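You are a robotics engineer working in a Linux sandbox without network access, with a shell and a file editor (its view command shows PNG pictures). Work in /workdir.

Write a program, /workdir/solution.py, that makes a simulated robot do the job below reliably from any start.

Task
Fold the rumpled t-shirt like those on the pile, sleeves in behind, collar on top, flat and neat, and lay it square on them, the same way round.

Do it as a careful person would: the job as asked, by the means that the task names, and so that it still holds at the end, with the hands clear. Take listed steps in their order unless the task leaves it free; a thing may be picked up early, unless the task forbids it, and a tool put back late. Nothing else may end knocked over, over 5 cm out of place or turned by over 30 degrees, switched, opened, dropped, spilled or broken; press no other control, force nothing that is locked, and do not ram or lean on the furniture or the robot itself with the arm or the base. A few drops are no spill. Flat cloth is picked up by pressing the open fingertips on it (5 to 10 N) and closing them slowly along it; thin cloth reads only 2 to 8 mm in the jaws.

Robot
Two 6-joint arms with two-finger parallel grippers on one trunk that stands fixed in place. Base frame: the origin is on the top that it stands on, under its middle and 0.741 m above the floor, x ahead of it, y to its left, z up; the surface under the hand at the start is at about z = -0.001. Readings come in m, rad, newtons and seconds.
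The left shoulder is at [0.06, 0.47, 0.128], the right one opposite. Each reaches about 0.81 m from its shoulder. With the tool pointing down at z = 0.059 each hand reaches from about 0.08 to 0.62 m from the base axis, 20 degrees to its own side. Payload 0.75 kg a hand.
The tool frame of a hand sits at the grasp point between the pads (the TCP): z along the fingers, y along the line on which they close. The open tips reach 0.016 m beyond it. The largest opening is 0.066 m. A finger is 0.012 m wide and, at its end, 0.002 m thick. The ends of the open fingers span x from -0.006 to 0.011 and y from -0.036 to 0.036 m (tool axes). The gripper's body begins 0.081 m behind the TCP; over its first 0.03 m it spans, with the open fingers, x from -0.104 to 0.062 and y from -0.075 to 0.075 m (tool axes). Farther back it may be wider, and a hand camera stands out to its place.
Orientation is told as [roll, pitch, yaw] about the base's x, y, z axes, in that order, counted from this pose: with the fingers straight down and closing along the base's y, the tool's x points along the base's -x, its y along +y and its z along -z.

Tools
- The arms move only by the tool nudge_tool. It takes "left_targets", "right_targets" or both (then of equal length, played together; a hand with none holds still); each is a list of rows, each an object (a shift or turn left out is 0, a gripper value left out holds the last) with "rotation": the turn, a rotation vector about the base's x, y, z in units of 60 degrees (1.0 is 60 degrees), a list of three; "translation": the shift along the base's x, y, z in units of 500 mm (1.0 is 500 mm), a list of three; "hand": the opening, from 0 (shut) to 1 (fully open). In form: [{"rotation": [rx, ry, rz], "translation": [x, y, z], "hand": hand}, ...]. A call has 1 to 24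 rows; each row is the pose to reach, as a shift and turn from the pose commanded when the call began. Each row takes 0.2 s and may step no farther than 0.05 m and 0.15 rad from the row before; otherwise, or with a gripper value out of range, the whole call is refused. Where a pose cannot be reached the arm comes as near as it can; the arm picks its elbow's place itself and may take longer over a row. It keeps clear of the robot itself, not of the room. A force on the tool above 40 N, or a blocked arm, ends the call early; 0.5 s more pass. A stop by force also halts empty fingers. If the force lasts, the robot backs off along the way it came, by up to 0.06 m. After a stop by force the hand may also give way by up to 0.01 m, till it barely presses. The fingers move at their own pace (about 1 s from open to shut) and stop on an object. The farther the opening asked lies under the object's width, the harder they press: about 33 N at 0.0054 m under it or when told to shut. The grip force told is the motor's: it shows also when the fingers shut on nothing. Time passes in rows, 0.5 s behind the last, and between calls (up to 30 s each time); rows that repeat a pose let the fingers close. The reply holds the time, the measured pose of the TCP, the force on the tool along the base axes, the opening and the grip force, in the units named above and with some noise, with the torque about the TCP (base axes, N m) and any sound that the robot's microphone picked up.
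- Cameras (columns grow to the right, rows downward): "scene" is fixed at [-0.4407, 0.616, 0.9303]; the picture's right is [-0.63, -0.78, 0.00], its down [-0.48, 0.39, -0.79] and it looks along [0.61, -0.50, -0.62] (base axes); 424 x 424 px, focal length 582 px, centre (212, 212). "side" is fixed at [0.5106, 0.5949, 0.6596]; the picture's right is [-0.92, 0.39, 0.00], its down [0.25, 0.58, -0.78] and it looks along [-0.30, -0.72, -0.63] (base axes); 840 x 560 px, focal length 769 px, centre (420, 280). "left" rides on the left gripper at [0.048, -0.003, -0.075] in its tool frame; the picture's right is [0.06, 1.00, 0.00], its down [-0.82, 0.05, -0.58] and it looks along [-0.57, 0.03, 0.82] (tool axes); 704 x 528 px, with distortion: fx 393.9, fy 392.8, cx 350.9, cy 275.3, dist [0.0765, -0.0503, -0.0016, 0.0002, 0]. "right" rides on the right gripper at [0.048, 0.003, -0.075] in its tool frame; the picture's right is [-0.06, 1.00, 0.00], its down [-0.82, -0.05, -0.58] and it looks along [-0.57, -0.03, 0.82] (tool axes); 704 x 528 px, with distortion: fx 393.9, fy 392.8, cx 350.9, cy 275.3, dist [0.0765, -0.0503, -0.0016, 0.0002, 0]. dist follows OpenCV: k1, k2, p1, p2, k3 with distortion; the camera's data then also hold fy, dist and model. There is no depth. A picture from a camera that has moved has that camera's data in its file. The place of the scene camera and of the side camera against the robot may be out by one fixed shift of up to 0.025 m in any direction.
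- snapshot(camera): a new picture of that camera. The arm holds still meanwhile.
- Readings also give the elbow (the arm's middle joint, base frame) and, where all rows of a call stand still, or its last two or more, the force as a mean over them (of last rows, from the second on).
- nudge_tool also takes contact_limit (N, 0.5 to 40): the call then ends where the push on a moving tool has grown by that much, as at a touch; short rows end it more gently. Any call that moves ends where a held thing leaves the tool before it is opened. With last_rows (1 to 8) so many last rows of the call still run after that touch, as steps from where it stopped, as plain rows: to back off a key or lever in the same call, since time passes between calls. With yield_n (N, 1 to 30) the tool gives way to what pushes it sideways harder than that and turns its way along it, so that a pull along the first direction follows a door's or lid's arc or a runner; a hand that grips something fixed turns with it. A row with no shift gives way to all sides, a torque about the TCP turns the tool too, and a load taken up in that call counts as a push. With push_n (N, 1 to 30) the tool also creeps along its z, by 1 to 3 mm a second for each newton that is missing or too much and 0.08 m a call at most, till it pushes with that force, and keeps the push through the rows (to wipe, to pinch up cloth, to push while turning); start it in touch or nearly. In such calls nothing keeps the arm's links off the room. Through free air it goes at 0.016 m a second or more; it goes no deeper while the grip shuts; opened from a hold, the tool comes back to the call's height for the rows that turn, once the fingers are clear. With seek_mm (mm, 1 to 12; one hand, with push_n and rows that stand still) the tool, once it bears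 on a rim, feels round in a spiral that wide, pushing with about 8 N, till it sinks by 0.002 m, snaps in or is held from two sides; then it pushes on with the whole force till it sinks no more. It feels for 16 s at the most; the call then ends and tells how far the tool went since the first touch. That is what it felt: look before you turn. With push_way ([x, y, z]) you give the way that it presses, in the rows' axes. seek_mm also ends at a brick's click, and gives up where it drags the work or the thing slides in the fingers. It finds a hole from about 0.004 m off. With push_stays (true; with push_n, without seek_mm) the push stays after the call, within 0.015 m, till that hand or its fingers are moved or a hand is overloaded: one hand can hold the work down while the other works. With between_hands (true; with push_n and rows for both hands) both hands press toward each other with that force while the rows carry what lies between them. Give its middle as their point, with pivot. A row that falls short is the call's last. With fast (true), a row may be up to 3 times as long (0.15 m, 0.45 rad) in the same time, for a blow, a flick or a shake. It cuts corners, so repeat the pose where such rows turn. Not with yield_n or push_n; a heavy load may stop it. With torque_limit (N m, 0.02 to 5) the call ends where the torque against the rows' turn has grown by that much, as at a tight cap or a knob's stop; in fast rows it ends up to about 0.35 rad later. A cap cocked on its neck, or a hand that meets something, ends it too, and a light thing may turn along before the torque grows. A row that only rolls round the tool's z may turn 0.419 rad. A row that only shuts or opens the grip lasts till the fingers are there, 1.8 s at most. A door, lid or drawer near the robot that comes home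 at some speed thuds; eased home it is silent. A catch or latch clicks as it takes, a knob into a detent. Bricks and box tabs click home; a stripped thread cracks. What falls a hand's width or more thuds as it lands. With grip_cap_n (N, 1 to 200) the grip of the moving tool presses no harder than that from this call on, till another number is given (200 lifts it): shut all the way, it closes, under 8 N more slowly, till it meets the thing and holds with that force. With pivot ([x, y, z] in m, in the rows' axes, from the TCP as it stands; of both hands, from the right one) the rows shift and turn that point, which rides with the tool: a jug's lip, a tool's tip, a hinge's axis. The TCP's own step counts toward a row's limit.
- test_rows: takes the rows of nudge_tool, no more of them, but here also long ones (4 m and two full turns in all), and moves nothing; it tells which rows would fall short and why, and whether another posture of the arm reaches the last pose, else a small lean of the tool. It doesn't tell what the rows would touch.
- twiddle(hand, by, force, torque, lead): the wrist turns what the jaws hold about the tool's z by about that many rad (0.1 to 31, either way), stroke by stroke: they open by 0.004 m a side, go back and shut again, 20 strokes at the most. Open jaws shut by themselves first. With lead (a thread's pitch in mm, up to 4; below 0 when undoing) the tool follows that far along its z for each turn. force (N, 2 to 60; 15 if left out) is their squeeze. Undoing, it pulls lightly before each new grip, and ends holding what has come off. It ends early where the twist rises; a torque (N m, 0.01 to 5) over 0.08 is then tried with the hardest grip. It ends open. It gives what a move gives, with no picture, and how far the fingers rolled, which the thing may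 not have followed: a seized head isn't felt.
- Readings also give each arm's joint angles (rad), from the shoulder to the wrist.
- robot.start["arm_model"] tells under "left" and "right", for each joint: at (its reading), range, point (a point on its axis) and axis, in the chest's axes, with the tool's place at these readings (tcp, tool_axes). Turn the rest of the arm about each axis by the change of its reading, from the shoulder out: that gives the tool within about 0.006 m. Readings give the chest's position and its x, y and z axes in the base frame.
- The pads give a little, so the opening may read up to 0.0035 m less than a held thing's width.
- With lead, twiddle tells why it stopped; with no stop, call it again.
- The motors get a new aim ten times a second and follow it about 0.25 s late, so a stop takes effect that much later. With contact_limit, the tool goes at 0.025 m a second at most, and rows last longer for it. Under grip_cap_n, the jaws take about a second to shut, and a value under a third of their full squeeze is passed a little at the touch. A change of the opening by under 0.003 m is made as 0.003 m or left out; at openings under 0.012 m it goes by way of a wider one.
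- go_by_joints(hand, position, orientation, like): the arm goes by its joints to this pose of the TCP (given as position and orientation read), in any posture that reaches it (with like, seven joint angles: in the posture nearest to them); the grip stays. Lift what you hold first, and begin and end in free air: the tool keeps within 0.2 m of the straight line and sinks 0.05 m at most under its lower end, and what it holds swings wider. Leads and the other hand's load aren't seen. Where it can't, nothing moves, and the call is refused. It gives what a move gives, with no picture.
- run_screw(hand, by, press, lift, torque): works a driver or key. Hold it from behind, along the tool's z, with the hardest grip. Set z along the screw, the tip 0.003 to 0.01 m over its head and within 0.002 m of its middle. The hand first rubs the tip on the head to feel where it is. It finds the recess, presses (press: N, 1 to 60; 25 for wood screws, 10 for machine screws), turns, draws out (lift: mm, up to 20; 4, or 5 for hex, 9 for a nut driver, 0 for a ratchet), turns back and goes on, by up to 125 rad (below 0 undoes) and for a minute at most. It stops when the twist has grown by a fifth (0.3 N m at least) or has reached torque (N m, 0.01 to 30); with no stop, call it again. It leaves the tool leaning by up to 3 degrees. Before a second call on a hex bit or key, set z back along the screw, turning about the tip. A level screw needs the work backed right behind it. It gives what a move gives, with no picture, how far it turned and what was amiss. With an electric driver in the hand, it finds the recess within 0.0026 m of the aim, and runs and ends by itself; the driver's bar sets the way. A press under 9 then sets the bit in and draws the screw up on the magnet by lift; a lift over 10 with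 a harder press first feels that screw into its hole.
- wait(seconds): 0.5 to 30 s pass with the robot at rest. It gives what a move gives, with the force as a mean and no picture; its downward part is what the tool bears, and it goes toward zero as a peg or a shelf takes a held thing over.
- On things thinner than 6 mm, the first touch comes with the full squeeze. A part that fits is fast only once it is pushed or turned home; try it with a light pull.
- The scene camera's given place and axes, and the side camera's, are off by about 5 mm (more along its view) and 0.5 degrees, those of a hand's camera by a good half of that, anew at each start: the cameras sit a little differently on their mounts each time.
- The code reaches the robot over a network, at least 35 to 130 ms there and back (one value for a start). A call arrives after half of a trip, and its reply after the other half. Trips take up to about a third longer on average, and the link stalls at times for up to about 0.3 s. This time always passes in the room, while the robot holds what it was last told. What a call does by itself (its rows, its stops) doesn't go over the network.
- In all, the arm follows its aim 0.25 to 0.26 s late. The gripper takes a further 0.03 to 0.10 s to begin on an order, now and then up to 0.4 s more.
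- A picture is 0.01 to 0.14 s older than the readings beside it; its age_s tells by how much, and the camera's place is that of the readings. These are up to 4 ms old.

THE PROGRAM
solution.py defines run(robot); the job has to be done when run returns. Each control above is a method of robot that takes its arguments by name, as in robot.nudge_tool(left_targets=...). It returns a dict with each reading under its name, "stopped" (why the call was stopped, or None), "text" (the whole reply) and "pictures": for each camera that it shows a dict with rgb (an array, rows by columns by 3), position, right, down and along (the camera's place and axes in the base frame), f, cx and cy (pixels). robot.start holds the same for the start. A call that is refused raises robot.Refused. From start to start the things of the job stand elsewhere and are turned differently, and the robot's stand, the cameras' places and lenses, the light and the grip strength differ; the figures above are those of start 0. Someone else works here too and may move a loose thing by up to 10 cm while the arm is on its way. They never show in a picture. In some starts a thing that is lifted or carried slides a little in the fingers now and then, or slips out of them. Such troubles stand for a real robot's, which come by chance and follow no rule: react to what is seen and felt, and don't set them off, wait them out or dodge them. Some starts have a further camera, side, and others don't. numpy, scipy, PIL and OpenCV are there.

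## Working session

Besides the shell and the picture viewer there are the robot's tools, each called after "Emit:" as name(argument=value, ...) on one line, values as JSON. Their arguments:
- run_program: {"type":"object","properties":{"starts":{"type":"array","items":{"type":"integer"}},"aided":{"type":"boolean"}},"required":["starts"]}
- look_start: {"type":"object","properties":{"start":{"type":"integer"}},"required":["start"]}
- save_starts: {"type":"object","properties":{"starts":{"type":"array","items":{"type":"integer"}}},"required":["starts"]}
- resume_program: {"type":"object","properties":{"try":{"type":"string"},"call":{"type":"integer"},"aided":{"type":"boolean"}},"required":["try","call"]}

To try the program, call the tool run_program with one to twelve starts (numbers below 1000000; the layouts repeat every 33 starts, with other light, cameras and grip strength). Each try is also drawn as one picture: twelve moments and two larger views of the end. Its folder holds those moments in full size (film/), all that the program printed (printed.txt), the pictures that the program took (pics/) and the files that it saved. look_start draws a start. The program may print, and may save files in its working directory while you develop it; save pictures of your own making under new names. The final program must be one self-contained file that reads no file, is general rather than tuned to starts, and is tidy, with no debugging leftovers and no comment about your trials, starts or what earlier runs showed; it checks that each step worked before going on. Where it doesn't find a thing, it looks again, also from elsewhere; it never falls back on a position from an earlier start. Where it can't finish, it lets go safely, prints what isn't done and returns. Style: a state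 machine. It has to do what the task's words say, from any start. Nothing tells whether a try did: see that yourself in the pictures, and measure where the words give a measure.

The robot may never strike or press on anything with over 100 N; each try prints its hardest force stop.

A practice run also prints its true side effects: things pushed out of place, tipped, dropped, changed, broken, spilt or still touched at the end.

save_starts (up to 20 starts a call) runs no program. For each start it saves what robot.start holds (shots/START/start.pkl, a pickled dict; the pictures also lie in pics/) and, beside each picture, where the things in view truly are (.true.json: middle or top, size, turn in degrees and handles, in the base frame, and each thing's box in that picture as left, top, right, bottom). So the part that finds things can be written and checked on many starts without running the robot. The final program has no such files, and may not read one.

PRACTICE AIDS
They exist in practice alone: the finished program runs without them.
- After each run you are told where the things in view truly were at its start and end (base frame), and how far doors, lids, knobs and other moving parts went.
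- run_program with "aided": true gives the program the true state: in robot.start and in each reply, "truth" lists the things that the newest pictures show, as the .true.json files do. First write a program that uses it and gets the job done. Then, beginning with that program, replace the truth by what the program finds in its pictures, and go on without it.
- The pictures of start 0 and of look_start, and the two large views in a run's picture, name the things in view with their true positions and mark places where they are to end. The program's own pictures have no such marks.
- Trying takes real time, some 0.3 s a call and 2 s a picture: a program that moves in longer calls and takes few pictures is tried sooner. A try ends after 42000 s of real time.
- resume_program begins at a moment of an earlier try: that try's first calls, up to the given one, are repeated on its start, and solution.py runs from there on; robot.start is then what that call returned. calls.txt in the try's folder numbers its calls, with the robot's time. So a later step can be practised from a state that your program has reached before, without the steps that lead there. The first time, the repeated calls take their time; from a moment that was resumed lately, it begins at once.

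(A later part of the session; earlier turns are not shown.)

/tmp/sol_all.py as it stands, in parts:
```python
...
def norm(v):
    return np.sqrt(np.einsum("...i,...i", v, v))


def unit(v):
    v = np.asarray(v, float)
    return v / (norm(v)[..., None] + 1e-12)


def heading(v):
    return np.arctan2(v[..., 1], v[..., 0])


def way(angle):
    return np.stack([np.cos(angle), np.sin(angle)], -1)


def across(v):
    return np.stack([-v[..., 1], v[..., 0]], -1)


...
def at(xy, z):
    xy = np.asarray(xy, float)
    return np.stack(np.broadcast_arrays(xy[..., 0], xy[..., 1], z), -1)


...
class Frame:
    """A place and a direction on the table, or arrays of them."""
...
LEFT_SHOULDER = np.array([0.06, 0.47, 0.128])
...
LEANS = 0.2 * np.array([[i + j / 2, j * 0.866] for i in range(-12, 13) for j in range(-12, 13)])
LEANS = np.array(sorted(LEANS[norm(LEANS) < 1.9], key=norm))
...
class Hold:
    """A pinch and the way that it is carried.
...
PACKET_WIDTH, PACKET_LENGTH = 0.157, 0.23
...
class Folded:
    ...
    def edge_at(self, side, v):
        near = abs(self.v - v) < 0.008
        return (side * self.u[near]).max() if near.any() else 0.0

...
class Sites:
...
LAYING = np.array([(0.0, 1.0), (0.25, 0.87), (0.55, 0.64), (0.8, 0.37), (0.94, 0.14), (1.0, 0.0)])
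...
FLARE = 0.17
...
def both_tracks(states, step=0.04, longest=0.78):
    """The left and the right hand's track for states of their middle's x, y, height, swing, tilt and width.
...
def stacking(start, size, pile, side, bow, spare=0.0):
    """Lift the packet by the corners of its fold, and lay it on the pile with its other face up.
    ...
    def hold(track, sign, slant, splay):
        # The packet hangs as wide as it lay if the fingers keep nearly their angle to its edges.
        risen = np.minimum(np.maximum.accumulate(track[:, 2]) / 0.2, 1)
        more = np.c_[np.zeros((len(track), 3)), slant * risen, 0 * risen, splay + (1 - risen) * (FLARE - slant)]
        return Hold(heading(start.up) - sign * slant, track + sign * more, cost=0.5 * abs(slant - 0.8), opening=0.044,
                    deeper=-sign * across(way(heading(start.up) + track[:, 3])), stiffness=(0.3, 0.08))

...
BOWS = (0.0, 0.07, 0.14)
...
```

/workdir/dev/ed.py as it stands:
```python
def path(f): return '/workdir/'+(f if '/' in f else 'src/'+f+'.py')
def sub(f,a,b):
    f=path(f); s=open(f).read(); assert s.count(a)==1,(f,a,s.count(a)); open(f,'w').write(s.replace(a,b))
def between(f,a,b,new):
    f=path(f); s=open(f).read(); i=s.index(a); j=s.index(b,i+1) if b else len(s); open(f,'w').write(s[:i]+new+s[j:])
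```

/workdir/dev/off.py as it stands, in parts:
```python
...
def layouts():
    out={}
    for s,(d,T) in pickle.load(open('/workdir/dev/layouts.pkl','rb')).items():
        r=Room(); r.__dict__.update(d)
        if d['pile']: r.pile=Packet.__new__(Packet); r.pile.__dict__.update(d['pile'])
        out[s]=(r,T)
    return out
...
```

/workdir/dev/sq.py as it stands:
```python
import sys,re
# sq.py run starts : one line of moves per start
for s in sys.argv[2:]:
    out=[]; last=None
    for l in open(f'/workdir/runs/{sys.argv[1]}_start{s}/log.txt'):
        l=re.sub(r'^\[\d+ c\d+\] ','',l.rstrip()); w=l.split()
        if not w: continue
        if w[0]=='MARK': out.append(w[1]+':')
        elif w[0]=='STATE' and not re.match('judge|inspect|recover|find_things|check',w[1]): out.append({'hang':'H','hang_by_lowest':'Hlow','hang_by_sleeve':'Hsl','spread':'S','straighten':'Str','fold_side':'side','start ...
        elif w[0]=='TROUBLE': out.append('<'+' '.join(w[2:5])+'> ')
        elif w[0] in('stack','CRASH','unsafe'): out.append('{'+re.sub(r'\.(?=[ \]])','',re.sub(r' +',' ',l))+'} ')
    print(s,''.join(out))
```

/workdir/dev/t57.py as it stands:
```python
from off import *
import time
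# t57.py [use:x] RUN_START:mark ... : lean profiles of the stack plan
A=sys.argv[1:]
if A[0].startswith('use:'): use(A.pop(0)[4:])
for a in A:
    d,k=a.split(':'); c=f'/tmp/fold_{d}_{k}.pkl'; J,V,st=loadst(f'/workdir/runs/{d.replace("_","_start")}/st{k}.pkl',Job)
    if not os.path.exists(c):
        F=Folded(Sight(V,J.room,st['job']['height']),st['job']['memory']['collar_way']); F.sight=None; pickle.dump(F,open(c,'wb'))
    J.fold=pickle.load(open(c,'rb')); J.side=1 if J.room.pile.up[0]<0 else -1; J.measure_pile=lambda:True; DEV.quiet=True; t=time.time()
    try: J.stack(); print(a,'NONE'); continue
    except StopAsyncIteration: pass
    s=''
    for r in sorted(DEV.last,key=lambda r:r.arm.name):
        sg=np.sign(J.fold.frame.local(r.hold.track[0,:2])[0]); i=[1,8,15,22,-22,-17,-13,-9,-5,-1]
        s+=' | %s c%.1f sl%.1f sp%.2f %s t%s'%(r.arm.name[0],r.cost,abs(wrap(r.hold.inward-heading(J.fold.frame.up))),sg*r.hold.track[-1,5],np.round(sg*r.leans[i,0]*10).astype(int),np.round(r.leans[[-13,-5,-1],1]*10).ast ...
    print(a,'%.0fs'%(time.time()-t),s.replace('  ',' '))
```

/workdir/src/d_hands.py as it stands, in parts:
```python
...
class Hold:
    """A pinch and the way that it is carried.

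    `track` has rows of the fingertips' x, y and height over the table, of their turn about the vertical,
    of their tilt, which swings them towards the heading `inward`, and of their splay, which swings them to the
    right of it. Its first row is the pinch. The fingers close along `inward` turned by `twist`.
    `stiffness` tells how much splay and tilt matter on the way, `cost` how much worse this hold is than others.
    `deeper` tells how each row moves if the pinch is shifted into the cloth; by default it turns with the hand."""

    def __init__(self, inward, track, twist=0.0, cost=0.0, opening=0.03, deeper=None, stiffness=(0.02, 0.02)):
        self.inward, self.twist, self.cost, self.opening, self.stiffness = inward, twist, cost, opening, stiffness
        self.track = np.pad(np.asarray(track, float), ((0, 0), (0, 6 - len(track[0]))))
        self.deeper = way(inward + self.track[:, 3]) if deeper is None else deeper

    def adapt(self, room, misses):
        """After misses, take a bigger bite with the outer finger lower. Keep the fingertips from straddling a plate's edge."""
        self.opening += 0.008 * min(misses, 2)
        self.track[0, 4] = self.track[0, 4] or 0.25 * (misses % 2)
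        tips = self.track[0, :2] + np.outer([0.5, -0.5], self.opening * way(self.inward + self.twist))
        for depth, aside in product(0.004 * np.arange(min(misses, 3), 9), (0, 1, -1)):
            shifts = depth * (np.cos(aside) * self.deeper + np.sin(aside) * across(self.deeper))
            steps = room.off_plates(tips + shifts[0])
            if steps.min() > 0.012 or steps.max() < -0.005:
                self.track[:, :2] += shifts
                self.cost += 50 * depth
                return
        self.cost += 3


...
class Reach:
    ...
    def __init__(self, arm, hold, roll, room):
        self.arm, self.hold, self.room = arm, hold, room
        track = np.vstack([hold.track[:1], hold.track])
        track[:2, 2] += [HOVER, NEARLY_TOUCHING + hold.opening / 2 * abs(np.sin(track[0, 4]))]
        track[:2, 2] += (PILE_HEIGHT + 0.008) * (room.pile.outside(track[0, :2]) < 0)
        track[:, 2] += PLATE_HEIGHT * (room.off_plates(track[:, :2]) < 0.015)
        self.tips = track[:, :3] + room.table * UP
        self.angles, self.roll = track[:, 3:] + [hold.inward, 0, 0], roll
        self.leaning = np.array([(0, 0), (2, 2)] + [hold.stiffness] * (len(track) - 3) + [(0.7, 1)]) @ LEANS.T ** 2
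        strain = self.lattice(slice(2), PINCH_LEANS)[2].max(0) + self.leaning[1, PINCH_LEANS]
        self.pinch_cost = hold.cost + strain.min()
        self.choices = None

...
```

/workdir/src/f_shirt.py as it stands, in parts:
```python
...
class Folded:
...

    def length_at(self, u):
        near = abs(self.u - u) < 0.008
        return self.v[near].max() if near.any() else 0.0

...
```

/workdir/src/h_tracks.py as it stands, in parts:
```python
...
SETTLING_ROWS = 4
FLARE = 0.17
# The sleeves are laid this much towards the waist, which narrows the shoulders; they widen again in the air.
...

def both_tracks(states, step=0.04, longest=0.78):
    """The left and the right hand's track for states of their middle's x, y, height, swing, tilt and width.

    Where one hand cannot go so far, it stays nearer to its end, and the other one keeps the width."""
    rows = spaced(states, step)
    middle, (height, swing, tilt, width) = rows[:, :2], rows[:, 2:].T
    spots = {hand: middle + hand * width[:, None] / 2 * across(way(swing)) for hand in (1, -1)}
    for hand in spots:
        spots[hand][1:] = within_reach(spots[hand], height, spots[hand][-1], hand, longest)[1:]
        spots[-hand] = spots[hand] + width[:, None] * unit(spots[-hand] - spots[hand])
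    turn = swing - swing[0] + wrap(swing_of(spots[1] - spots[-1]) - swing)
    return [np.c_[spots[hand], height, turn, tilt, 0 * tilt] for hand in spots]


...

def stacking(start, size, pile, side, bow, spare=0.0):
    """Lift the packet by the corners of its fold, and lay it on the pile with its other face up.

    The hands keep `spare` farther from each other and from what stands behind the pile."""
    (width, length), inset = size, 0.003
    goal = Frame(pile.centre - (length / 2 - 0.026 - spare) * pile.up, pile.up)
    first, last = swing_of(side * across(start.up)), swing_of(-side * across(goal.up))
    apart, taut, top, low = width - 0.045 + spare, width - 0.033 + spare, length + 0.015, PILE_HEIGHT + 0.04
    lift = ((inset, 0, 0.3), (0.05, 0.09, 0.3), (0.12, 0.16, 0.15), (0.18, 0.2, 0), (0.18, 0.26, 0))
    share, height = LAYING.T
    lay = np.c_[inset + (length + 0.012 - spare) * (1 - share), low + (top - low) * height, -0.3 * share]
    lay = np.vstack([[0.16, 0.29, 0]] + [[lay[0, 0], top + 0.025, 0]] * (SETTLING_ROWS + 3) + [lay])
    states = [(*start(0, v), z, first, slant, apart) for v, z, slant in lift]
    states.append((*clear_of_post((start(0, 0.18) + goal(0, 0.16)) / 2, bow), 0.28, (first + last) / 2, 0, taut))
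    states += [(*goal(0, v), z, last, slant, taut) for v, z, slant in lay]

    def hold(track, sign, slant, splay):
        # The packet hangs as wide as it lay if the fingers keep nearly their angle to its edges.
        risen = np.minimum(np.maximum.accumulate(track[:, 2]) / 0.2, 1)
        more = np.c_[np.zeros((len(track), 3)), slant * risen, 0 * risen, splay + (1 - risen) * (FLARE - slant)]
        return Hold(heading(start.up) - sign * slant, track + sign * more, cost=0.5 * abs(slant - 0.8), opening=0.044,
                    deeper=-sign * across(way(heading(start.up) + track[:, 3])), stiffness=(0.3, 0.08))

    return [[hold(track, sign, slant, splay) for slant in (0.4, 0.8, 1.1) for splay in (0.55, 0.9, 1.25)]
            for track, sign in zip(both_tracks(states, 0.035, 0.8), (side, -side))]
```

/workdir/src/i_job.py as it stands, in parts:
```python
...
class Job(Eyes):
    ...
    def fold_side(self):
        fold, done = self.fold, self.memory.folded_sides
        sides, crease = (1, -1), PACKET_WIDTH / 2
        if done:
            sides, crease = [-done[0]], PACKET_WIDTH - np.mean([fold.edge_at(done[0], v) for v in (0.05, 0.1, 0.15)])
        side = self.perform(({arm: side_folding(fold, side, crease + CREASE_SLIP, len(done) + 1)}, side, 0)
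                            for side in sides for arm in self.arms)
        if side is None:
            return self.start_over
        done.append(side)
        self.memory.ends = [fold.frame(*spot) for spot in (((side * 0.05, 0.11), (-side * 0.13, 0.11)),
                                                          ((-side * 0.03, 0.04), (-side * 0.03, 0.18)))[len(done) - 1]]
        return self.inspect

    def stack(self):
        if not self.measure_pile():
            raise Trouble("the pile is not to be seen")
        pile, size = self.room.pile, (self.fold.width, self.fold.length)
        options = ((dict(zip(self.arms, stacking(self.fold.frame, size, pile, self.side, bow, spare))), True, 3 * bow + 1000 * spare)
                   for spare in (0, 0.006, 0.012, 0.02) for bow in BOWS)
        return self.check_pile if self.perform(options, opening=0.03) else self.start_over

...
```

```bash
cd /workdir/dev; cat > /tmp/e1.py <<'EOF'
from ed import *
sub('d_hands','''    `stiffness` tells how much splay and tilt matter on the way, `cost` how much worse this hold is than others.
''','''    `stiffness` tells how much splay and tilt matter at the pinch, on the way and at the end,
    `cost` how much worse this hold is than others.
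''')
sub('d_hands','deeper=None, stiffness=(0.02, 0.02)):','deeper=None, stiffness=((2, 2), (0.02, 0.02), (0.7, 1))):')
sub('d_hands','np.array([(0, 0), (2, 2)] + [hold.stiffness] * (len(track) - 3) + [(0.7, 1)]) @ LEANS.T ** 2','np.repeat([(0, 0), *hold.stiffness], [1, 1, len(track) - 3, 1], 0) @ LEANS.T ** 2')
sub('h_tracks','FLARE = 0.17','FLARE = 0.1')
sub('h_tracks','def stacking(start, size, pile, side, bow, spare=0.0):','def stacking(start, size, pile, side, bow, spare=0.0, aside=0.0):')
sub('h_tracks','''    The hands keep `spare` farther from each other and from what stands behind the pile."""''','''    The hands keep `spare` farther from each other and from what stands behind the pile,
    and end `aside` nearer to the far arm."""''')
sub('h_tracks','''    goal = Frame(pile.centre - (length / 2 - 0.026 - spare) * pile.up, pile.up)
''','''    aside *= -np.sign(pile.centre[1] * pile.up[0])
    goal = Frame(Frame(pile.centre, pile.up)(aside, 0.026 + spare - length / 2), pile.up)
''')
between('h_tracks','    def hold(track, sign, slant, splay):',None,'''    def hold(track, sign, slant, splay):
        """Whatever the fingers' slant to the packet, the inner one comes down on the same spot."""
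        grounded = 1 - np.minimum(np.maximum.accumulate(track[:, 2]) / 0.2, 1)
        inward = heading(start.up) - sign * slant
        shift = 0.021 * (way(heading(start.up) - sign * 0.8) - way(inward))
        # The packet hangs as wide as it lay if the fingers keep nearly their angle to its edges.
        angles = np.c_[slant * (1 - grounded), 0 * grounded, splay + grounded * (FLARE - slant)]
        return Hold(inward, track + np.c_[np.outer(grounded, at(shift, 0)), sign * angles], cost=0.5 * abs(slant - 0.8),
                    opening=0.044, deeper=-sign * across(way(heading(start.up) + track[:, 3])),
                    stiffness=((8, 2), (0.3, 0.08), (4, 1)))

    return [[hold(track, sign, slant, splay) for slant in (0.4, 0.8, 1.1) for splay in (0.2, 0.55, 0.9, 1.25) if splay > slant - 0.6]
            for track, sign in zip(both_tracks(states, 0.035, 0.8), (side, -side))]


''')
sub('i_job','''        options = ((dict(zip(self.arms, stacking(self.fold.frame, size, pile, self.side, bow, spare))), True, 3 * bow + 1000 * spare)
                   for spare in (0, 0.006, 0.012, 0.02) for bow in BOWS)
''','''        options = ((dict(zip(self.arms, stacking(self.fold.axis(), size, pile, self.side, bow, spare, aside))),
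                    True, 3 * bow + 1000 * spare + 200 * aside)
                   for spare, aside in ((0, 0), (0, 0.007), (0, 0.014), (0.006, 0), (0.012, 0), (0.02, 0)) for bow in BOWS)
''')
sub('f_shirt','''    def length_at(self, u):''','''    def axis(self):
        """The frame that points to the middle of the collar's end, once both sides are folded."""
        levels = self.length - np.linspace(0.02, 0.05, 5)
        middle = np.median([self.edge_at(1, v) - self.edge_at(-1, v) for v in levels]) / 2
        return Frame(self.frame.origin, unit(self.frame(np.clip(middle, -0.015, 0.015), self.length) - self.frame.origin))

    def length_at(self, u):''')
sub('i_job','sides, crease = (1, -1), PACKET_WIDTH / 2','sides, crease = (1, -1), PACKET_WIDTH / 2 - 0.004')
EOF
PYTHONPATH=. python3 /tmp/e1.py; sed -i "s/    print(a,'%.0fs'%(time.time()-t),/    print(a,'%.0fs'%(time.time()-t),'ax%.2f'%wrap(heading(J.fold.axis().up)-heading(J.fold.frame.up)),np.round(1e3*J.room.pile.local(np.mean([r.hold.track[-1,:2] for r in DEV.last],0))),/" t57.py; timeout 550 python3 t57.py $(cat t57.lst)
```

```text
087_101:07 9s ax0.04 [  0. -63.]  | l c4.0 sl0.8 sp0.55 [ 0 0 0 3 1 2 2 2 -1 -3] t[-3 8 10] | r c0.6 sl0.4 sp0.90 [ 0 0 0 -1 -1 -1 -1 0 0 0] t[-2 0 0]
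087_64:07 1s ax0.02 [ -6. -86.]  | l c0.8 sl0.8 sp1.25 [ 2 -2 -2 0 -1 0 0 0 0 0] t[0 0 0] | r c1.5 sl0.8 sp1.25 [ 2 0 0 -1 -1 -2 -2 -1 -1 0] t[-3 -1 0]
087_95:10 5s ax-0.02 [  0. -84.]  | l c1.9 sl0.8 sp0.90 [0 0 0 2 2 0 0 0 0 0] t[-10  1  6] | r c0.8 sl0.4 sp0.90 [ 0 0 0 -2 -2 -2 -2 -1 0 0] t[-3 0 0]
087_79:07 5s ax0.03 [ -0. -85.]  | l c0.6 sl0.8 sp0.90 [ 0 0 0 0 0 0 0 -1 0 0] t[-1 0 0] | r c1.8 sl0.8 sp0.90 [ 0 0 0 0 -1 -3 -3 -1 0 0] t[-11  0  0]
087_85:07 11s ax-0.04 [ -0. -84.]  | l c3.5 sl0.4 sp0.55 [ 2 0 0 0 0 0 0 0 -1 -3] t[0 2 9] | r c3.4 sl0.8 sp0.90 [ 2 0 0 0 0 -3 -3 0 1 1] t[-14  0  2]
087_92:09 12s ax-0.03 [  0. -86.]  | l c7.3 sl0.8 sp1.25 [ 0 0 0 0 -1 4 5 -2 0 0] t[-12 -7  0] | r c2.2 sl0.4 sp0.55 [ 0 0 0 0 0 0 0 -1 -2 -5] t[ 0 0 -1]
087_78:08 9s ax-0.05 [ -0. -84.]  | l c2.5 sl0.8 sp1.25 [ 2 0 -1 -1 0 0 0 0 -1 -2] t[0 2 7] | r c11.5 sl0.8 sp0.90 [ 0 0 0 -1 -3 -6 -6 -3 1 0] t[-17 -5  0]
087_60:08 5s ax-0.00 [  0. -85.]  | l c2.4 sl0.8 sp1.25 [ 0 0 0 1 0 -2 -2 0 0 0] t[-13 -1  2] | r c0.6 sl0.4 sp0.55 [ 0 0 0 0 0 0 0 0 -1 -1] t[ 0 0 -1]
082_45:07 7s ax-0.02 [ -0. -85.]  | l c2.0 sl0.8 sp1.25 [ 0 0 -2 0 0 0 0 0 -1 -3] t[0 2 8] | r c12.6 sl0.4 sp0.55 [ 2 0 0 2 1 -2 -2 1 3 1] t[-17 -5  2]
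082_37:07 7s ax0.04 [ -0. -84.]  | l c1.3 sl0.4 sp0.55 [ 2 0 0 0 0 0 0 0 -1 -1] t[ 0 0 -1] | r c3.9 sl0.4 sp0.90 [ 0 0 0 -1 -2 -5 -4 -2 0 0] t[-13 -1  0]
```

```bash
cd /workdir/dev; cat > t60.py <<'EOF'
from off import *
L=layouts()
for s,(r,T) in sorted(L.items()):
    pile=r.pile
    if pile is None: continue
    side=1 if pile.up[0]<0 else -1
    length=.222; goal=Frame(pile.centre-(length/2-0.026)*pile.up,pile.up); share,height=LAYING.T; top,low=length+.015,.08
    lay=np.c_[.003+(length+0.012)*(1-share),low+(top-low)*height]; lay=np.vstack([[lay[0,0],top+.025],lay])
    ex=[[norm(at(goal(-side*h*0.062,v),z)-LEFT_SHOULDER*(1,h,1)) for v,z in lay] for h in (1,-1)]
    ex=np.max(ex,0)
    if ex.max()>0.77: print(s,np.round(pile.centre,2),np.round(pile.up,2),np.round((ex-0.8)*1e3))
EOF
python3 t60.py; python3 sq.py 087 92; python3 sq.py 082 59
```

```text
1 [ 0.3  -0.24] [ 0.95 -0.32] [  13.   10.  -35.  -87. -126. -145. -152.]
3 [0.32 0.27] [-0.88  0.47] [-21. -25. -47. -68. -79. -82. -82.]
26 [ 0.25 -0.31] [ 0.89 -0.46] [ 82.  79.  32. -23. -65. -87. -95.]
27 [ 0.2  -0.23] [ 0.94 -0.34] [ -28.  -32.  -73. -120. -154. -170. -175.]
28 [ 0.25 -0.24] [ 0.96 -0.26] [ -11.  -15.  -55. -100. -133. -148. -153.]
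92 1:H 2:S 3:Str 4:halve 5:tug 6:tug 7:side 8:side 9:stack 10:{stack 32 [10 3] [21 -9] [219 221] 22 [18 5 25] 1.7} unstack 11:Hlow 12:S 13:S 14:S 15:Str 16:halve 17:tug 18:tug 19:tug 20:side 21:side 22:stack 23:{stack 20 [31 7] [12 -3] [232 231] -11 [31 11 9] 2.06} unstack 24:Hlow 25:S 26:Str 27:halve 28:tug 29:side 30:side 31:stack 32:{stack 28 [ 9 12] [ 13 -18] [210 221] -15 [11 3 25] 1.68} unstack 33:Hlow Traceback (most recent call last):
  File "/workdir/dev/sq.py", line 5, in <module>
    for l in open(f'/workdir/runs/{sys.argv[1]}_start{s}/log.txt'):
             ~~~~^^^^^^^^^^^^^^^^^^^^^^^^^^^^^^^^^^^^^^^^^^^^^^^^^
FileNotFoundError: [Errno 2] No such file or directory: '/workdir/runs/082_start59/log.txt'
```

```bash
cd /workdir/dev; cat > /tmp/e1.py <<'EOF'
from ed import *
sub('h_tracks','def stacking(start, size, pile, side, bow, spare=0.0, aside=0.0):','def stacking(start, size, pile, side, bow, spare=0.0):')
sub('h_tracks','''    The hands keep `spare` farther from each other and from what stands behind the pile,
    and end `aside` nearer to the far arm."""''','''    The hands keep `spare` farther from each other and from what stands behind the pile."""''')
sub('h_tracks','''    aside *= -np.sign(pile.centre[1] * pile.up[0])
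    goal = Frame(Frame(pile.centre, pile.up)(aside, 0.026 + spare - length / 2), pile.up)
''','''    # A pile that the far arm can hardly reach over is met a little on that arm's side.
    far = -np.sign(pile.centre[1])
    give = np.interp(norm(at(pile.centre + 0.14 * pile.up, 0.25) - LEFT_SHOULDER * (1, far, 1)), [0.86, 0.92], [0, 0.01])
    goal = Frame(Frame(pile.centre, pile.up)(-side * far * give, 0.026 + spare - length / 2), pile.up)
''')
sub('h_tracks','(length + 0.012 - spare) * (1 - share)','(length + 0.012 - spare - 2 * give) * (1 - share)')
sub('h_tracks','both_tracks(states, 0.035, 0.8)','both_tracks(states, 0.035, 0.8 + give)')
sub('i_job','''        options = ((dict(zip(self.arms, stacking(self.fold.axis(), size, pile, self.side, bow, spare, aside))),
                    True, 3 * bow + 1000 * spare + 200 * aside)
                   for spare, aside in ((0, 0), (0, 0.007), (0, 0.014), (0.006, 0), (0.012, 0), (0.02, 0)) for bow in BOWS)
''','''        options = ((dict(zip(self.arms, stacking(self.fold.axis(), size, pile, self.side, bow, spare))), True, 3 * bow + 1000 * spare)
                   for spare in (0, 0.006, 0.012, 0.02) for bow in BOWS)
''')
EOF
PYTHONPATH=. python3 /tmp/e1.py; timeout 550 python3 t57.py 087_92:09 087_101:07; python3 sq.py 087 64 78 106 101 58 79 60; cat t9.py
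```

```text
087_92:09 8s ax-0.03 [  9. -86.]  | l c12.5 sl0.8 sp1.25 [ 0 0 0 0 -2 1 1 -3 1 -1] t[-16 -9 -2] | r c1.8 sl0.4 sp0.55 [ 0 0 0 0 0 0 0 0 -1 -5] t[0 1 2]
087_101:07 5s ax0.04 [  0. -63.]  | l c4.0 sl0.8 sp0.55 [ 0 0 0 3 1 2 2 2 -1 -3] t[-3 8 10] | r c0.6 sl0.4 sp0.90 [ 0 0 0 -1 -1 -1 -1 0 0 0] t[-2 0 0]
64 1:H 2:S 3:halve 4:tug 5:side 6:side 7:stack 8:{stack 36 [-7 5] [17 -1] [198 231] -7 [14 3 13] 0.91} unstack 9:Hlow 10:S 11:S 12:S 13:Hsl 14:S 15:Hsl 16:S 17:Hsl 18:S 19:Hsl 20:S 21:Hsl 22:S 23:Hsl 24:S 25:Hsl 26:S 27:Hsl 28:S 29:Hsl 30:S 31:Hsl 32:S 33:Hsl 
78 1:H 2:S 3:halve 4:tug 5:tug 6:side 7:side 8:stack 9:{stack 20 [ 9 -2] [17 2] [213 225] 3 [ 8 4 13] 1.03} unstack 10:Hlow 11:S 12:S 13:Hsl 14:S 15:Hsl 16:S 17:Hsl 18:S 19:Hsl 20:S 21:Hsl 22:S 23:Hsl 24:S 25:Hsl 26:S 27:Hsl 28:S 29:Hsl 30:S 31:Hsl 32:S 33:Hsl 
106 1:H 2:S 3:halve 4:tug 5:tug 6:side 7:side 8:stack 9:{stack 28 [ 1 -2] [ 8 -1] [196 223] -9 [ 2 2 13] 0.86} unstack 10:Hlow 11:S 12:S 13:S 14:H 15:Hlow 16:S 17:S 18:S <pinch caught no> 19:S 20:H 21:Hlow 22:S 23:Hsl H 24:Hlow 25:S 26:S 27:S 28:H 29:Hlow 30:S 31:halve 32:tug 33:tug 
101 1:H 2:S 3:halve 4:tug 5:side 6:side 7:stack 8:{stack 24 [ 12 -10] [-3 4] [196 219] -17 [6 7 5] 0.68} unstack 9:Hlow 10:S 11:S 12:S 13:H 14:Hlow 15:S 16:S 17:S 18:H 19:Hlow 20:S 21:Str 22:halve 23:tug 24:side 25:side 26:stack 27:{stack 28 [ 6 -4] [6 7] [199 228] 6 [4 3 5] 0.47} 
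58 1:H 2:S 3:halve 4:relay 5:tug 6:tug 7:tug 8:tug 9:side 10:OVER H 11:Hlow 12:S 13:Hsl H 14:Hlow 15:S 16:halve 17:tug 18:tug 19:tug 20:tug 21:side 22:side 23:stack 24:{stack 28 [ 4 -10] [8 3] [200 221] -5 [7 4 5] 0.48} unstack 25:Hlow 26:S 27:S 28:S 29:H 30:Hlow 31:S 32:Hsl 33:S 
79 1:H 2:S 3:halve 4:tug 5:tug side 6:side 7:stack 8:{stack 28 [-1 5] [-0 -7] [187 225] -22 [ 5 4 16] 1.06} unstack 9:Hlow 10:S 11:Hsl H 12:Hlow 13:S 14:Hsl H 15:Str Hsl 16:S 17:halve 18:tug 19:side 20:side 21:stack 22:{stack 28 [13 -2] [1 1] [203 225] -34 [ 8 5 11] 1.37} unstack 23:Hlow 24:S 25:S 26:S 27:Hsl H 28:Hlow 29:S 30:Hsl 31:S 32:halve 33:tug 
60 1:H 2:S 3:Str 4:halve 5:tug 6:side 7:side 8:stack 9:{stack 28 [16 5] [-3 3] [201 235] -35 [5 5 6] 1.41} unstack 10:Hlow 11:S 12:S 13:Hsl H 14:Hsl H 15:Hsl H 16:Hlow 17:S 18:Hsl 19:S 20:Str 21:halve 22:tug 23:tug 24:tug 25:tug 26:side 27:side 28:stack 29:{stack 32 [ 4 12] [ 1 -11] [194 227] -19 [34 41 20] 2.72} unstack 30:Hlow 31:S 32:S 33:S 
from off import *
ims=[]
for f in sys.argv[1:]:
    E,V,st=loadst(f); S=Sight(V,E.room); M=Match(S)
    ims.append(label(draw_sight(S,E,st['truth'],M=M,n=260)[0],'%s %d l%d c%d s%.1f %s'%(f.split('start')[1].replace('/st',':')[:-4],M.score*1e4,M.lead*1e4,M.seam_length*100,M.spill*100,'U'*int(M.face_up))))
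tile(ims,6)
```

```bash
cd /workdir/dev; R=../runs/087_start; python3 t9.py ${R}64/st{09,10,11,12,13,14,15,16,17}.pkl ${R}78/st{10,11,12,13,14,15,16,17,18}.pkl && echo ok; grep -n "give" ../src/h_tracks.py
```

```text
ok
114:    give = np.interp(norm(at(pile.centre + 0.14 * pile.up, 0.25) - LEFT_SHOULDER * (1, far, 1)), [0.86, 0.92], [0, 0.01])
115:    goal = Frame(Frame(pile.centre, pile.up)(-side * far * give, 0.026 + spare - length / 2), pile.up)
120:    lay = np.c_[inset + (length + 0.012 - spare - 2 * give) * (1 - share), low + (top - low) * height, -0.3 * share]
138:            for track, sign in zip(both_tracks(states, 0.035, 0.8 + give), (side, -side))]
```

View /workdir/pics/m.png

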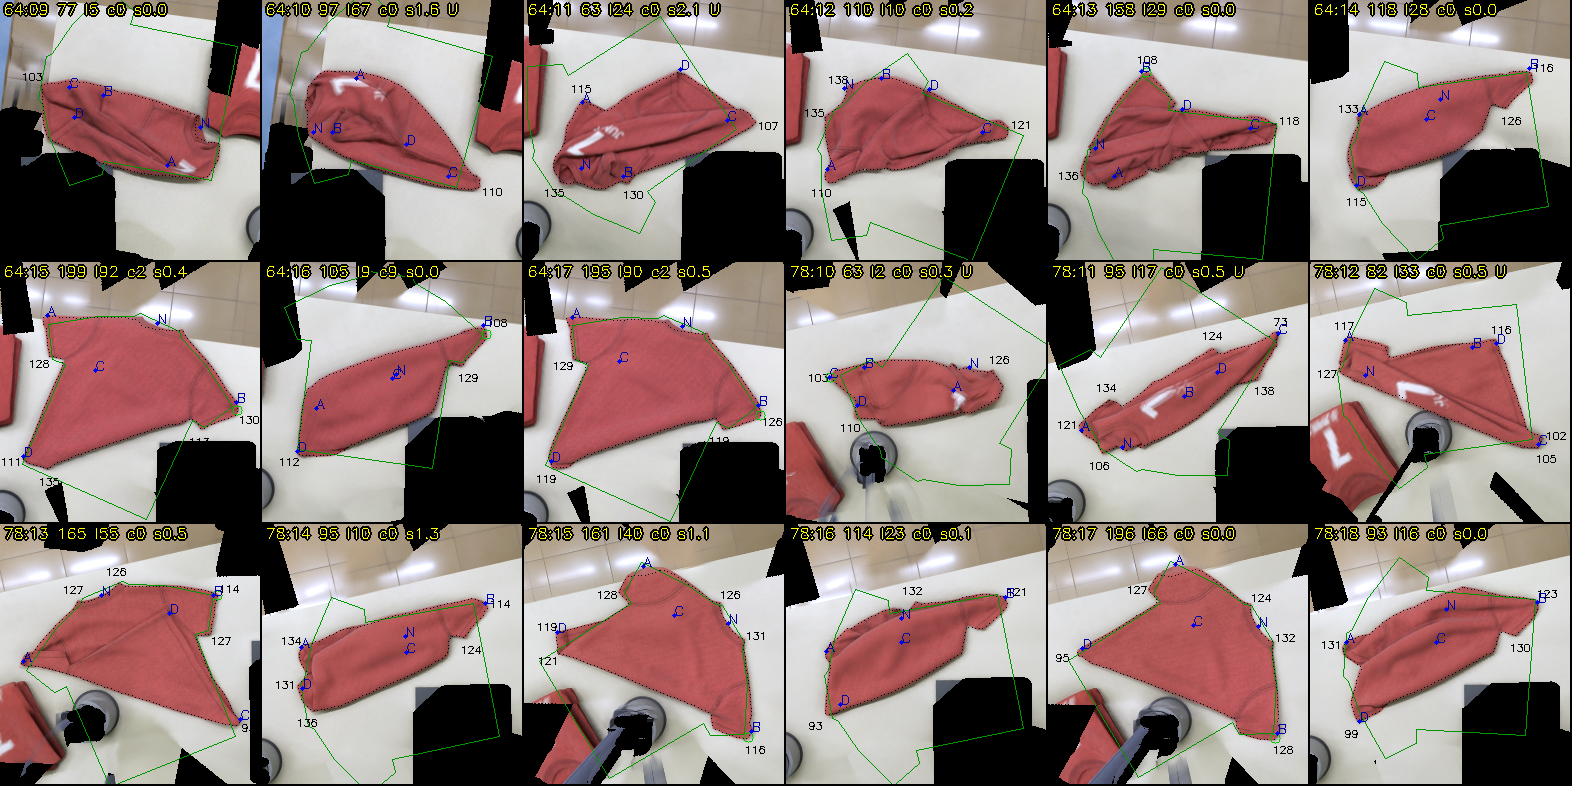

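```bash
cd /workdir/dev; R=../runs/087_start; python3 t9.py ${R}101/st{09,10,11,12,13,14,15,16,17,18,19,20}.pkl ${R}106/st{10,11,12,13,14,15,16,17,18,20,22,23}.pkl && echo ok
```

```text
ok
```

View /workdir/pics/m.png

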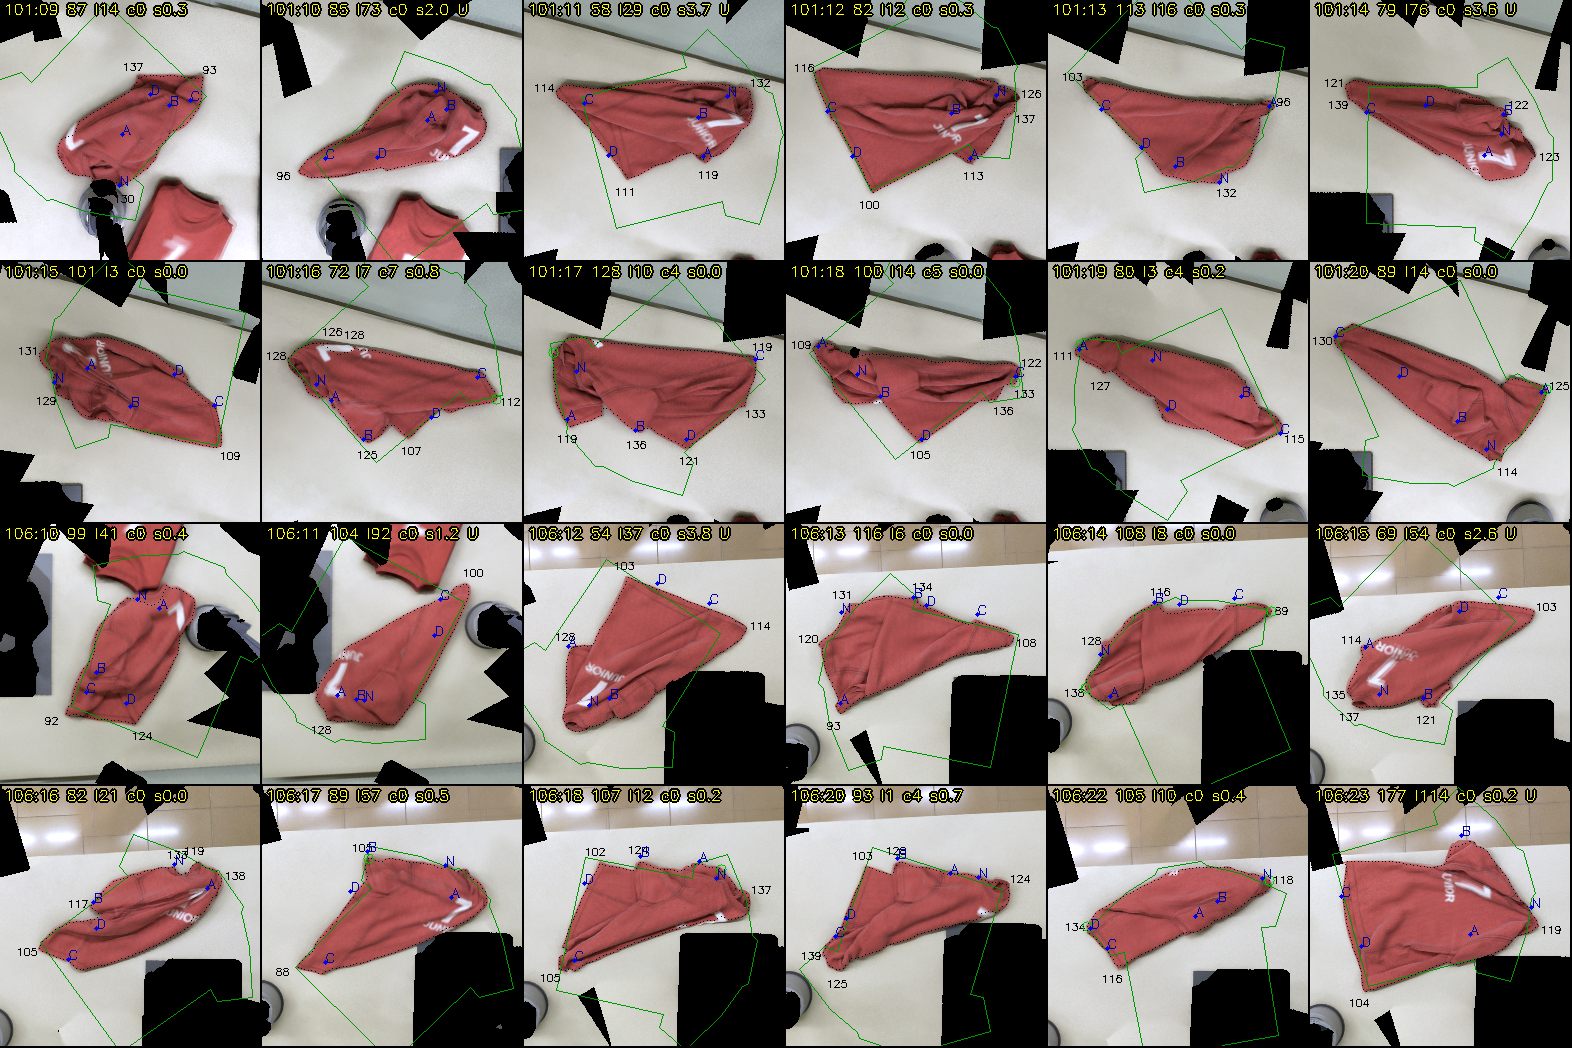

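```bash
cd /workdir/dev; for s in 101 95 79 85 92 109 57 60; do echo -n "$s: "; grep -h "\] stack " ../runs/087_start$s/log.txt | cut -d']' -f2- | sed 's/\.\([] ]\)/\1/g; s/  */ /g' | tr '\n' '|'; echo; done; cat t56.py; cat ../src/b_vision.py | sed -n 1,140p
```

```text
101:  stack 24 [ 12 -10] [-3 4] [196 219] -17 [6 7 5] 0.68| stack 28 [ 6 -4] [6 7] [199 228] 6 [4 3 5] 0.47|
95:  stack 20 [ 2 13] [19 4] [209 244] 33 [ 5 32 7] 2.14| stack 16 [-2 7] [19 11] [205 245] 25 [26 33 10] 2.21| stack 16 [3 1] [21 11] [211 238] 19 [11 4 7] 0.94|
79:  stack 28 [-1 5] [-0 -7] [187 225] -22 [ 5 4 16] 1.06| stack 28 [13 -2] [1 1] [203 225] -34 [ 8 5 11] 1.37|
85:  stack 20 [22 11] [10 -7] [223 231] -13 [15 11 13] 1.28| stack 28 [28 17] [-3 -4] [213 240] -51 [30 22 10] 2.05| stack 24 [26 18] [-5 -6] [210 239] -56 [28 11 8] 2.25|
92:  stack 32 [10 3] [21 -9] [219 221] 22 [18 5 25] 1.7| stack 20 [31 7] [12 -3] [232 231] -11 [31 11 9] 2.06| stack 28 [ 9 12] [ 13 -18] [210 221] -15 [11 3 25] 1.68|
109:  stack 32 [5 7] [14 -3] [206 229] 0 [ 6 3 14] 0.92| stack 28 [6 6] [14 -4] [207 227] -5 [ 6 2 15] 0.97|
57:  stack 24 [7 3] [10 9] [205 241] 15 [3 6 6] 0.65| stack 24 [3 3] [10 7] [202 239] 14 [3 4 8] 0.57|
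60:  stack 28 [16 5] [-3 3] [201 235] -35 [5 5 6] 1.41| stack 32 [ 4 12] [ 1 -11] [194 227] -19 [34 41 20] 2.72|
from off import *
for key,d in pickle.load(open('/tmp/ends.pkl','rb')).items():
    if key[:3] in sys.argv[1:]: E,V,st=loadst(d['f']); print(key,'neck',round(1e3*E.room.pile.local(np.array(d['truth']['neck'][:2]))[0]),end=' '); Stack(V,E.room.pile).worst_flaw()
# ---------------------------------------------------------------- pictures

# Where the open fingers show in a hand camera, as shares of the picture's width and height.
FINGER_OUTLINES = (np.array([[0, 0.40], [0.325, 0.30], [0.35, 0.44], [0.195, 1], [0, 1]]),
                   np.array([[1, 0.33], [0.675, 0.275], [0.66, 0.44], [0.805, 1], [1, 1]]))
REDNESS = 0.38


class Grid:
    """A map of the table: rows run along -x, columns along -y."""

    def __init__(self, low, high, step):
        self.high, self.step = np.asarray(high, float), step
        self.shape = tuple(np.round((self.high - low) / step).astype(int))

    def points(self):
        return self.place(np.stack(np.indices(self.shape), -1))

    def place(self, cell):
        return self.high - np.asarray(cell) * self.step

    def cell(self, place):
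        return (self.high - np.asarray(place)) / self.step

    def sample(self, image, place):
        cell = np.moveaxis(self.cell(place), -1, 0)
        return ndimage.map_coordinates(image, cell, order=1, mode="nearest")

    def polygon(self, corners):
        image = np.zeros(self.shape, np.uint8)
        cv2.fillPoly(image, [np.round(self.cell(corners)[:, ::-1] * 16).astype(np.int32)], 1, shift=4)
        return image > 0


def disc(radius):
    size = 2 * int(round(radius)) + 1
    return cv2.getStructuringElement(cv2.MORPH_ELLIPSE, (size, size))


def grow(mask, radius):
    change = cv2.dilate if radius > 0 else cv2.erode
    return change(mask.astype(np.uint8), disc(abs(radius))) > 0


class View:
    """A picture of a hand camera, placed by the arm's calibration."""

    def __init__(self, picture, arm, joints):
        self.picture, self.arm, self.joints = picture, arm, joints
        self.rgb = np.ascontiguousarray(picture["rgb"], np.uint8)
        place, axes = arm.forward(joints)
        self.local_place = axes.T @ (np.asarray(picture["position"]) - place)
        self.local_axes = axes.T @ np.stack([picture[k] for k in ("right", "down", "along")], 1)
        self.free = np.full(self.rgb.shape[:2], 255, np.uint8)
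        size = self.rgb.shape[1::-1]
        cv2.fillPoly(self.free, [(outline * size).astype(np.int32) for outline in FINGER_OUTLINES], 0)

    def pose(self, errors=None):
        errors = np.r_[self.arm.offsets, self.arm.mount] if errors is None else errors
        place, axes = self.arm.forward(self.joints + errors[:6])
        return place + axes @ (self.local_place + errors[9:]), axes @ rot(errors[6:9]) @ self.local_axes

    def project(self, points):
        place, axes = self.pose()
        local = ((points - place) @ axes).astype(np.float32)
        depth = np.maximum(local[..., 2], 1e-3)
        x, y = local[..., 0] / depth, local[..., 1] / depth
        c = self.picture
        k1, k2, p1, p2, k3 = (float(k) for k in c.get("dist", np.zeros(5)))
        r = np.minimum(x * x + y * y, 1.6)
        bend = 1 + r * (k1 + r * (k2 + r * k3))
        u = c["cx"] + c["f"] * (x * bend + 2 * p1 * x * y + p2 * (r + 2 * x * x))
        v = c["cy"] + c.get("fy", c["f"]) * (y * bend + p1 * (r + 2 * y * y) + 2 * p2 * x * y)
        return np.where(r < 1.6, u, -9).astype(np.float32), v.astype(np.float32)

    def from_above(self, grid, height):
        """The picture cast on a level plane, and where it is free of the fingers."""
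        u, v = self.project(np.dstack([grid.points(), np.full(grid.shape, height)]))
        return cv2.remap(self.rgb, u, v, cv2.INTER_LINEAR), cv2.remap(self.free, u, v, cv2.INTER_LINEAR) == 255

    def table_colour(self):
        rgb, free = self.from_above(Grid((-0.1, -0.6), (0.5, 0.6), 0.008), 0.0)
        pixels = rgb[free & (redness(rgb) < REDNESS)].astype(np.float32)
        if len(pixels) < 20:
            return np.full(3, 160, np.float32)
        return np.median(pixels[pixels[:, 1] >= np.percentile(pixels[:, 1], 60)], 0)


def redness(rgb):
    rgb = cv2.GaussianBlur(rgb.astype(np.float32), (0, 0), 0.8)
    r, g, b = np.moveaxis(np.log(rgb + 3), -1, 0)
    return r - g - 0.5 * np.maximum(g - b, 0)


def find_features(view):
    grid, height = Grid((-0.12, -0.45), (0.5, 0.45), 0.001), 0.03
    rgb, free = view.from_above(grid, height)
    mask = grow(free, -7) & grow(redness(rgb) > REDNESS, 12)
    green = np.log(cv2.GaussianBlur(rgb[..., 1].astype(np.float32), (0, 0), 1.0) + 10)
    grey = np.clip((green - 2.5) * 80, 0, 255).astype(np.uint8)
    keys, codes = cv2.SIFT_create(400, contrastThreshold=0.015).detectAndCompute(grey, mask.astype(np.uint8))
    if len(keys) < 8:
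        return None
    places = grid.place([k.pt[::-1] for k in keys])
    eye, axes = view.pose()
    rays = (np.c_[places, np.full(len(keys), height)] - eye) @ axes
    return places, rays, codes, np.radians([k.angle for k in keys]), np.array([k.size for k in keys])


def match_views(views):
    """Rows of: two views' numbers, and the rays under which they see one spot of cloth."""
    features, found = [find_features(view) for view in views], []
    for i, a in enumerate(features):
        for j, b in enumerate(features[:i]):
            if a is None or b is None:
                continue
            pairs = [(m.distance, m.queryIdx, m.trainIdx) for m, rival in cv2.BFMatcher().knnMatch(a[2], b[2], k=2)
                     if m.distance < 0.75 * rival.distance]
            rows = [(i, j, *a[1][u], *b[1][v]) for _, u, v in sorted(pairs)
                    if norm(a[0][u] - b[0][v]) < 0.1 and abs(wrap(a[3][u] - b[3][v])) < 0.44
                    and 0.75 < a[4][u] / b[4][v] < 1.33 and a[4][u] < 16]
            if len(rows) >= 5:
                found += rows[:25]
    return np.array(found).reshape(-1, 8)


def calibrate(arms, views, touches):
    """Fit joint offsets and camera mounts so that the views agree and all touches are level.

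    Returns the table's height and the spots that were triangulated."""
    matches = match_views(views)
    first, second = matches[:, :2].astype(int).T
    spread = np.r_[np.tile(np.r_[np.radians([0.6, 0.5, 0.5, 1.6, 1.2, 2.8, 0.25, 0.25, 0.25]), [0.002] * 3], 2), 0.006]
    usual_table = -0.005

    def errors(x, arm):
        return x[:24].reshape(2, 12)[arms.index(arm)]

    def meet(x):
        eyes, axes = map(np.array, zip(*(view.pose(errors(x, view.arm)) for view in views)))
```

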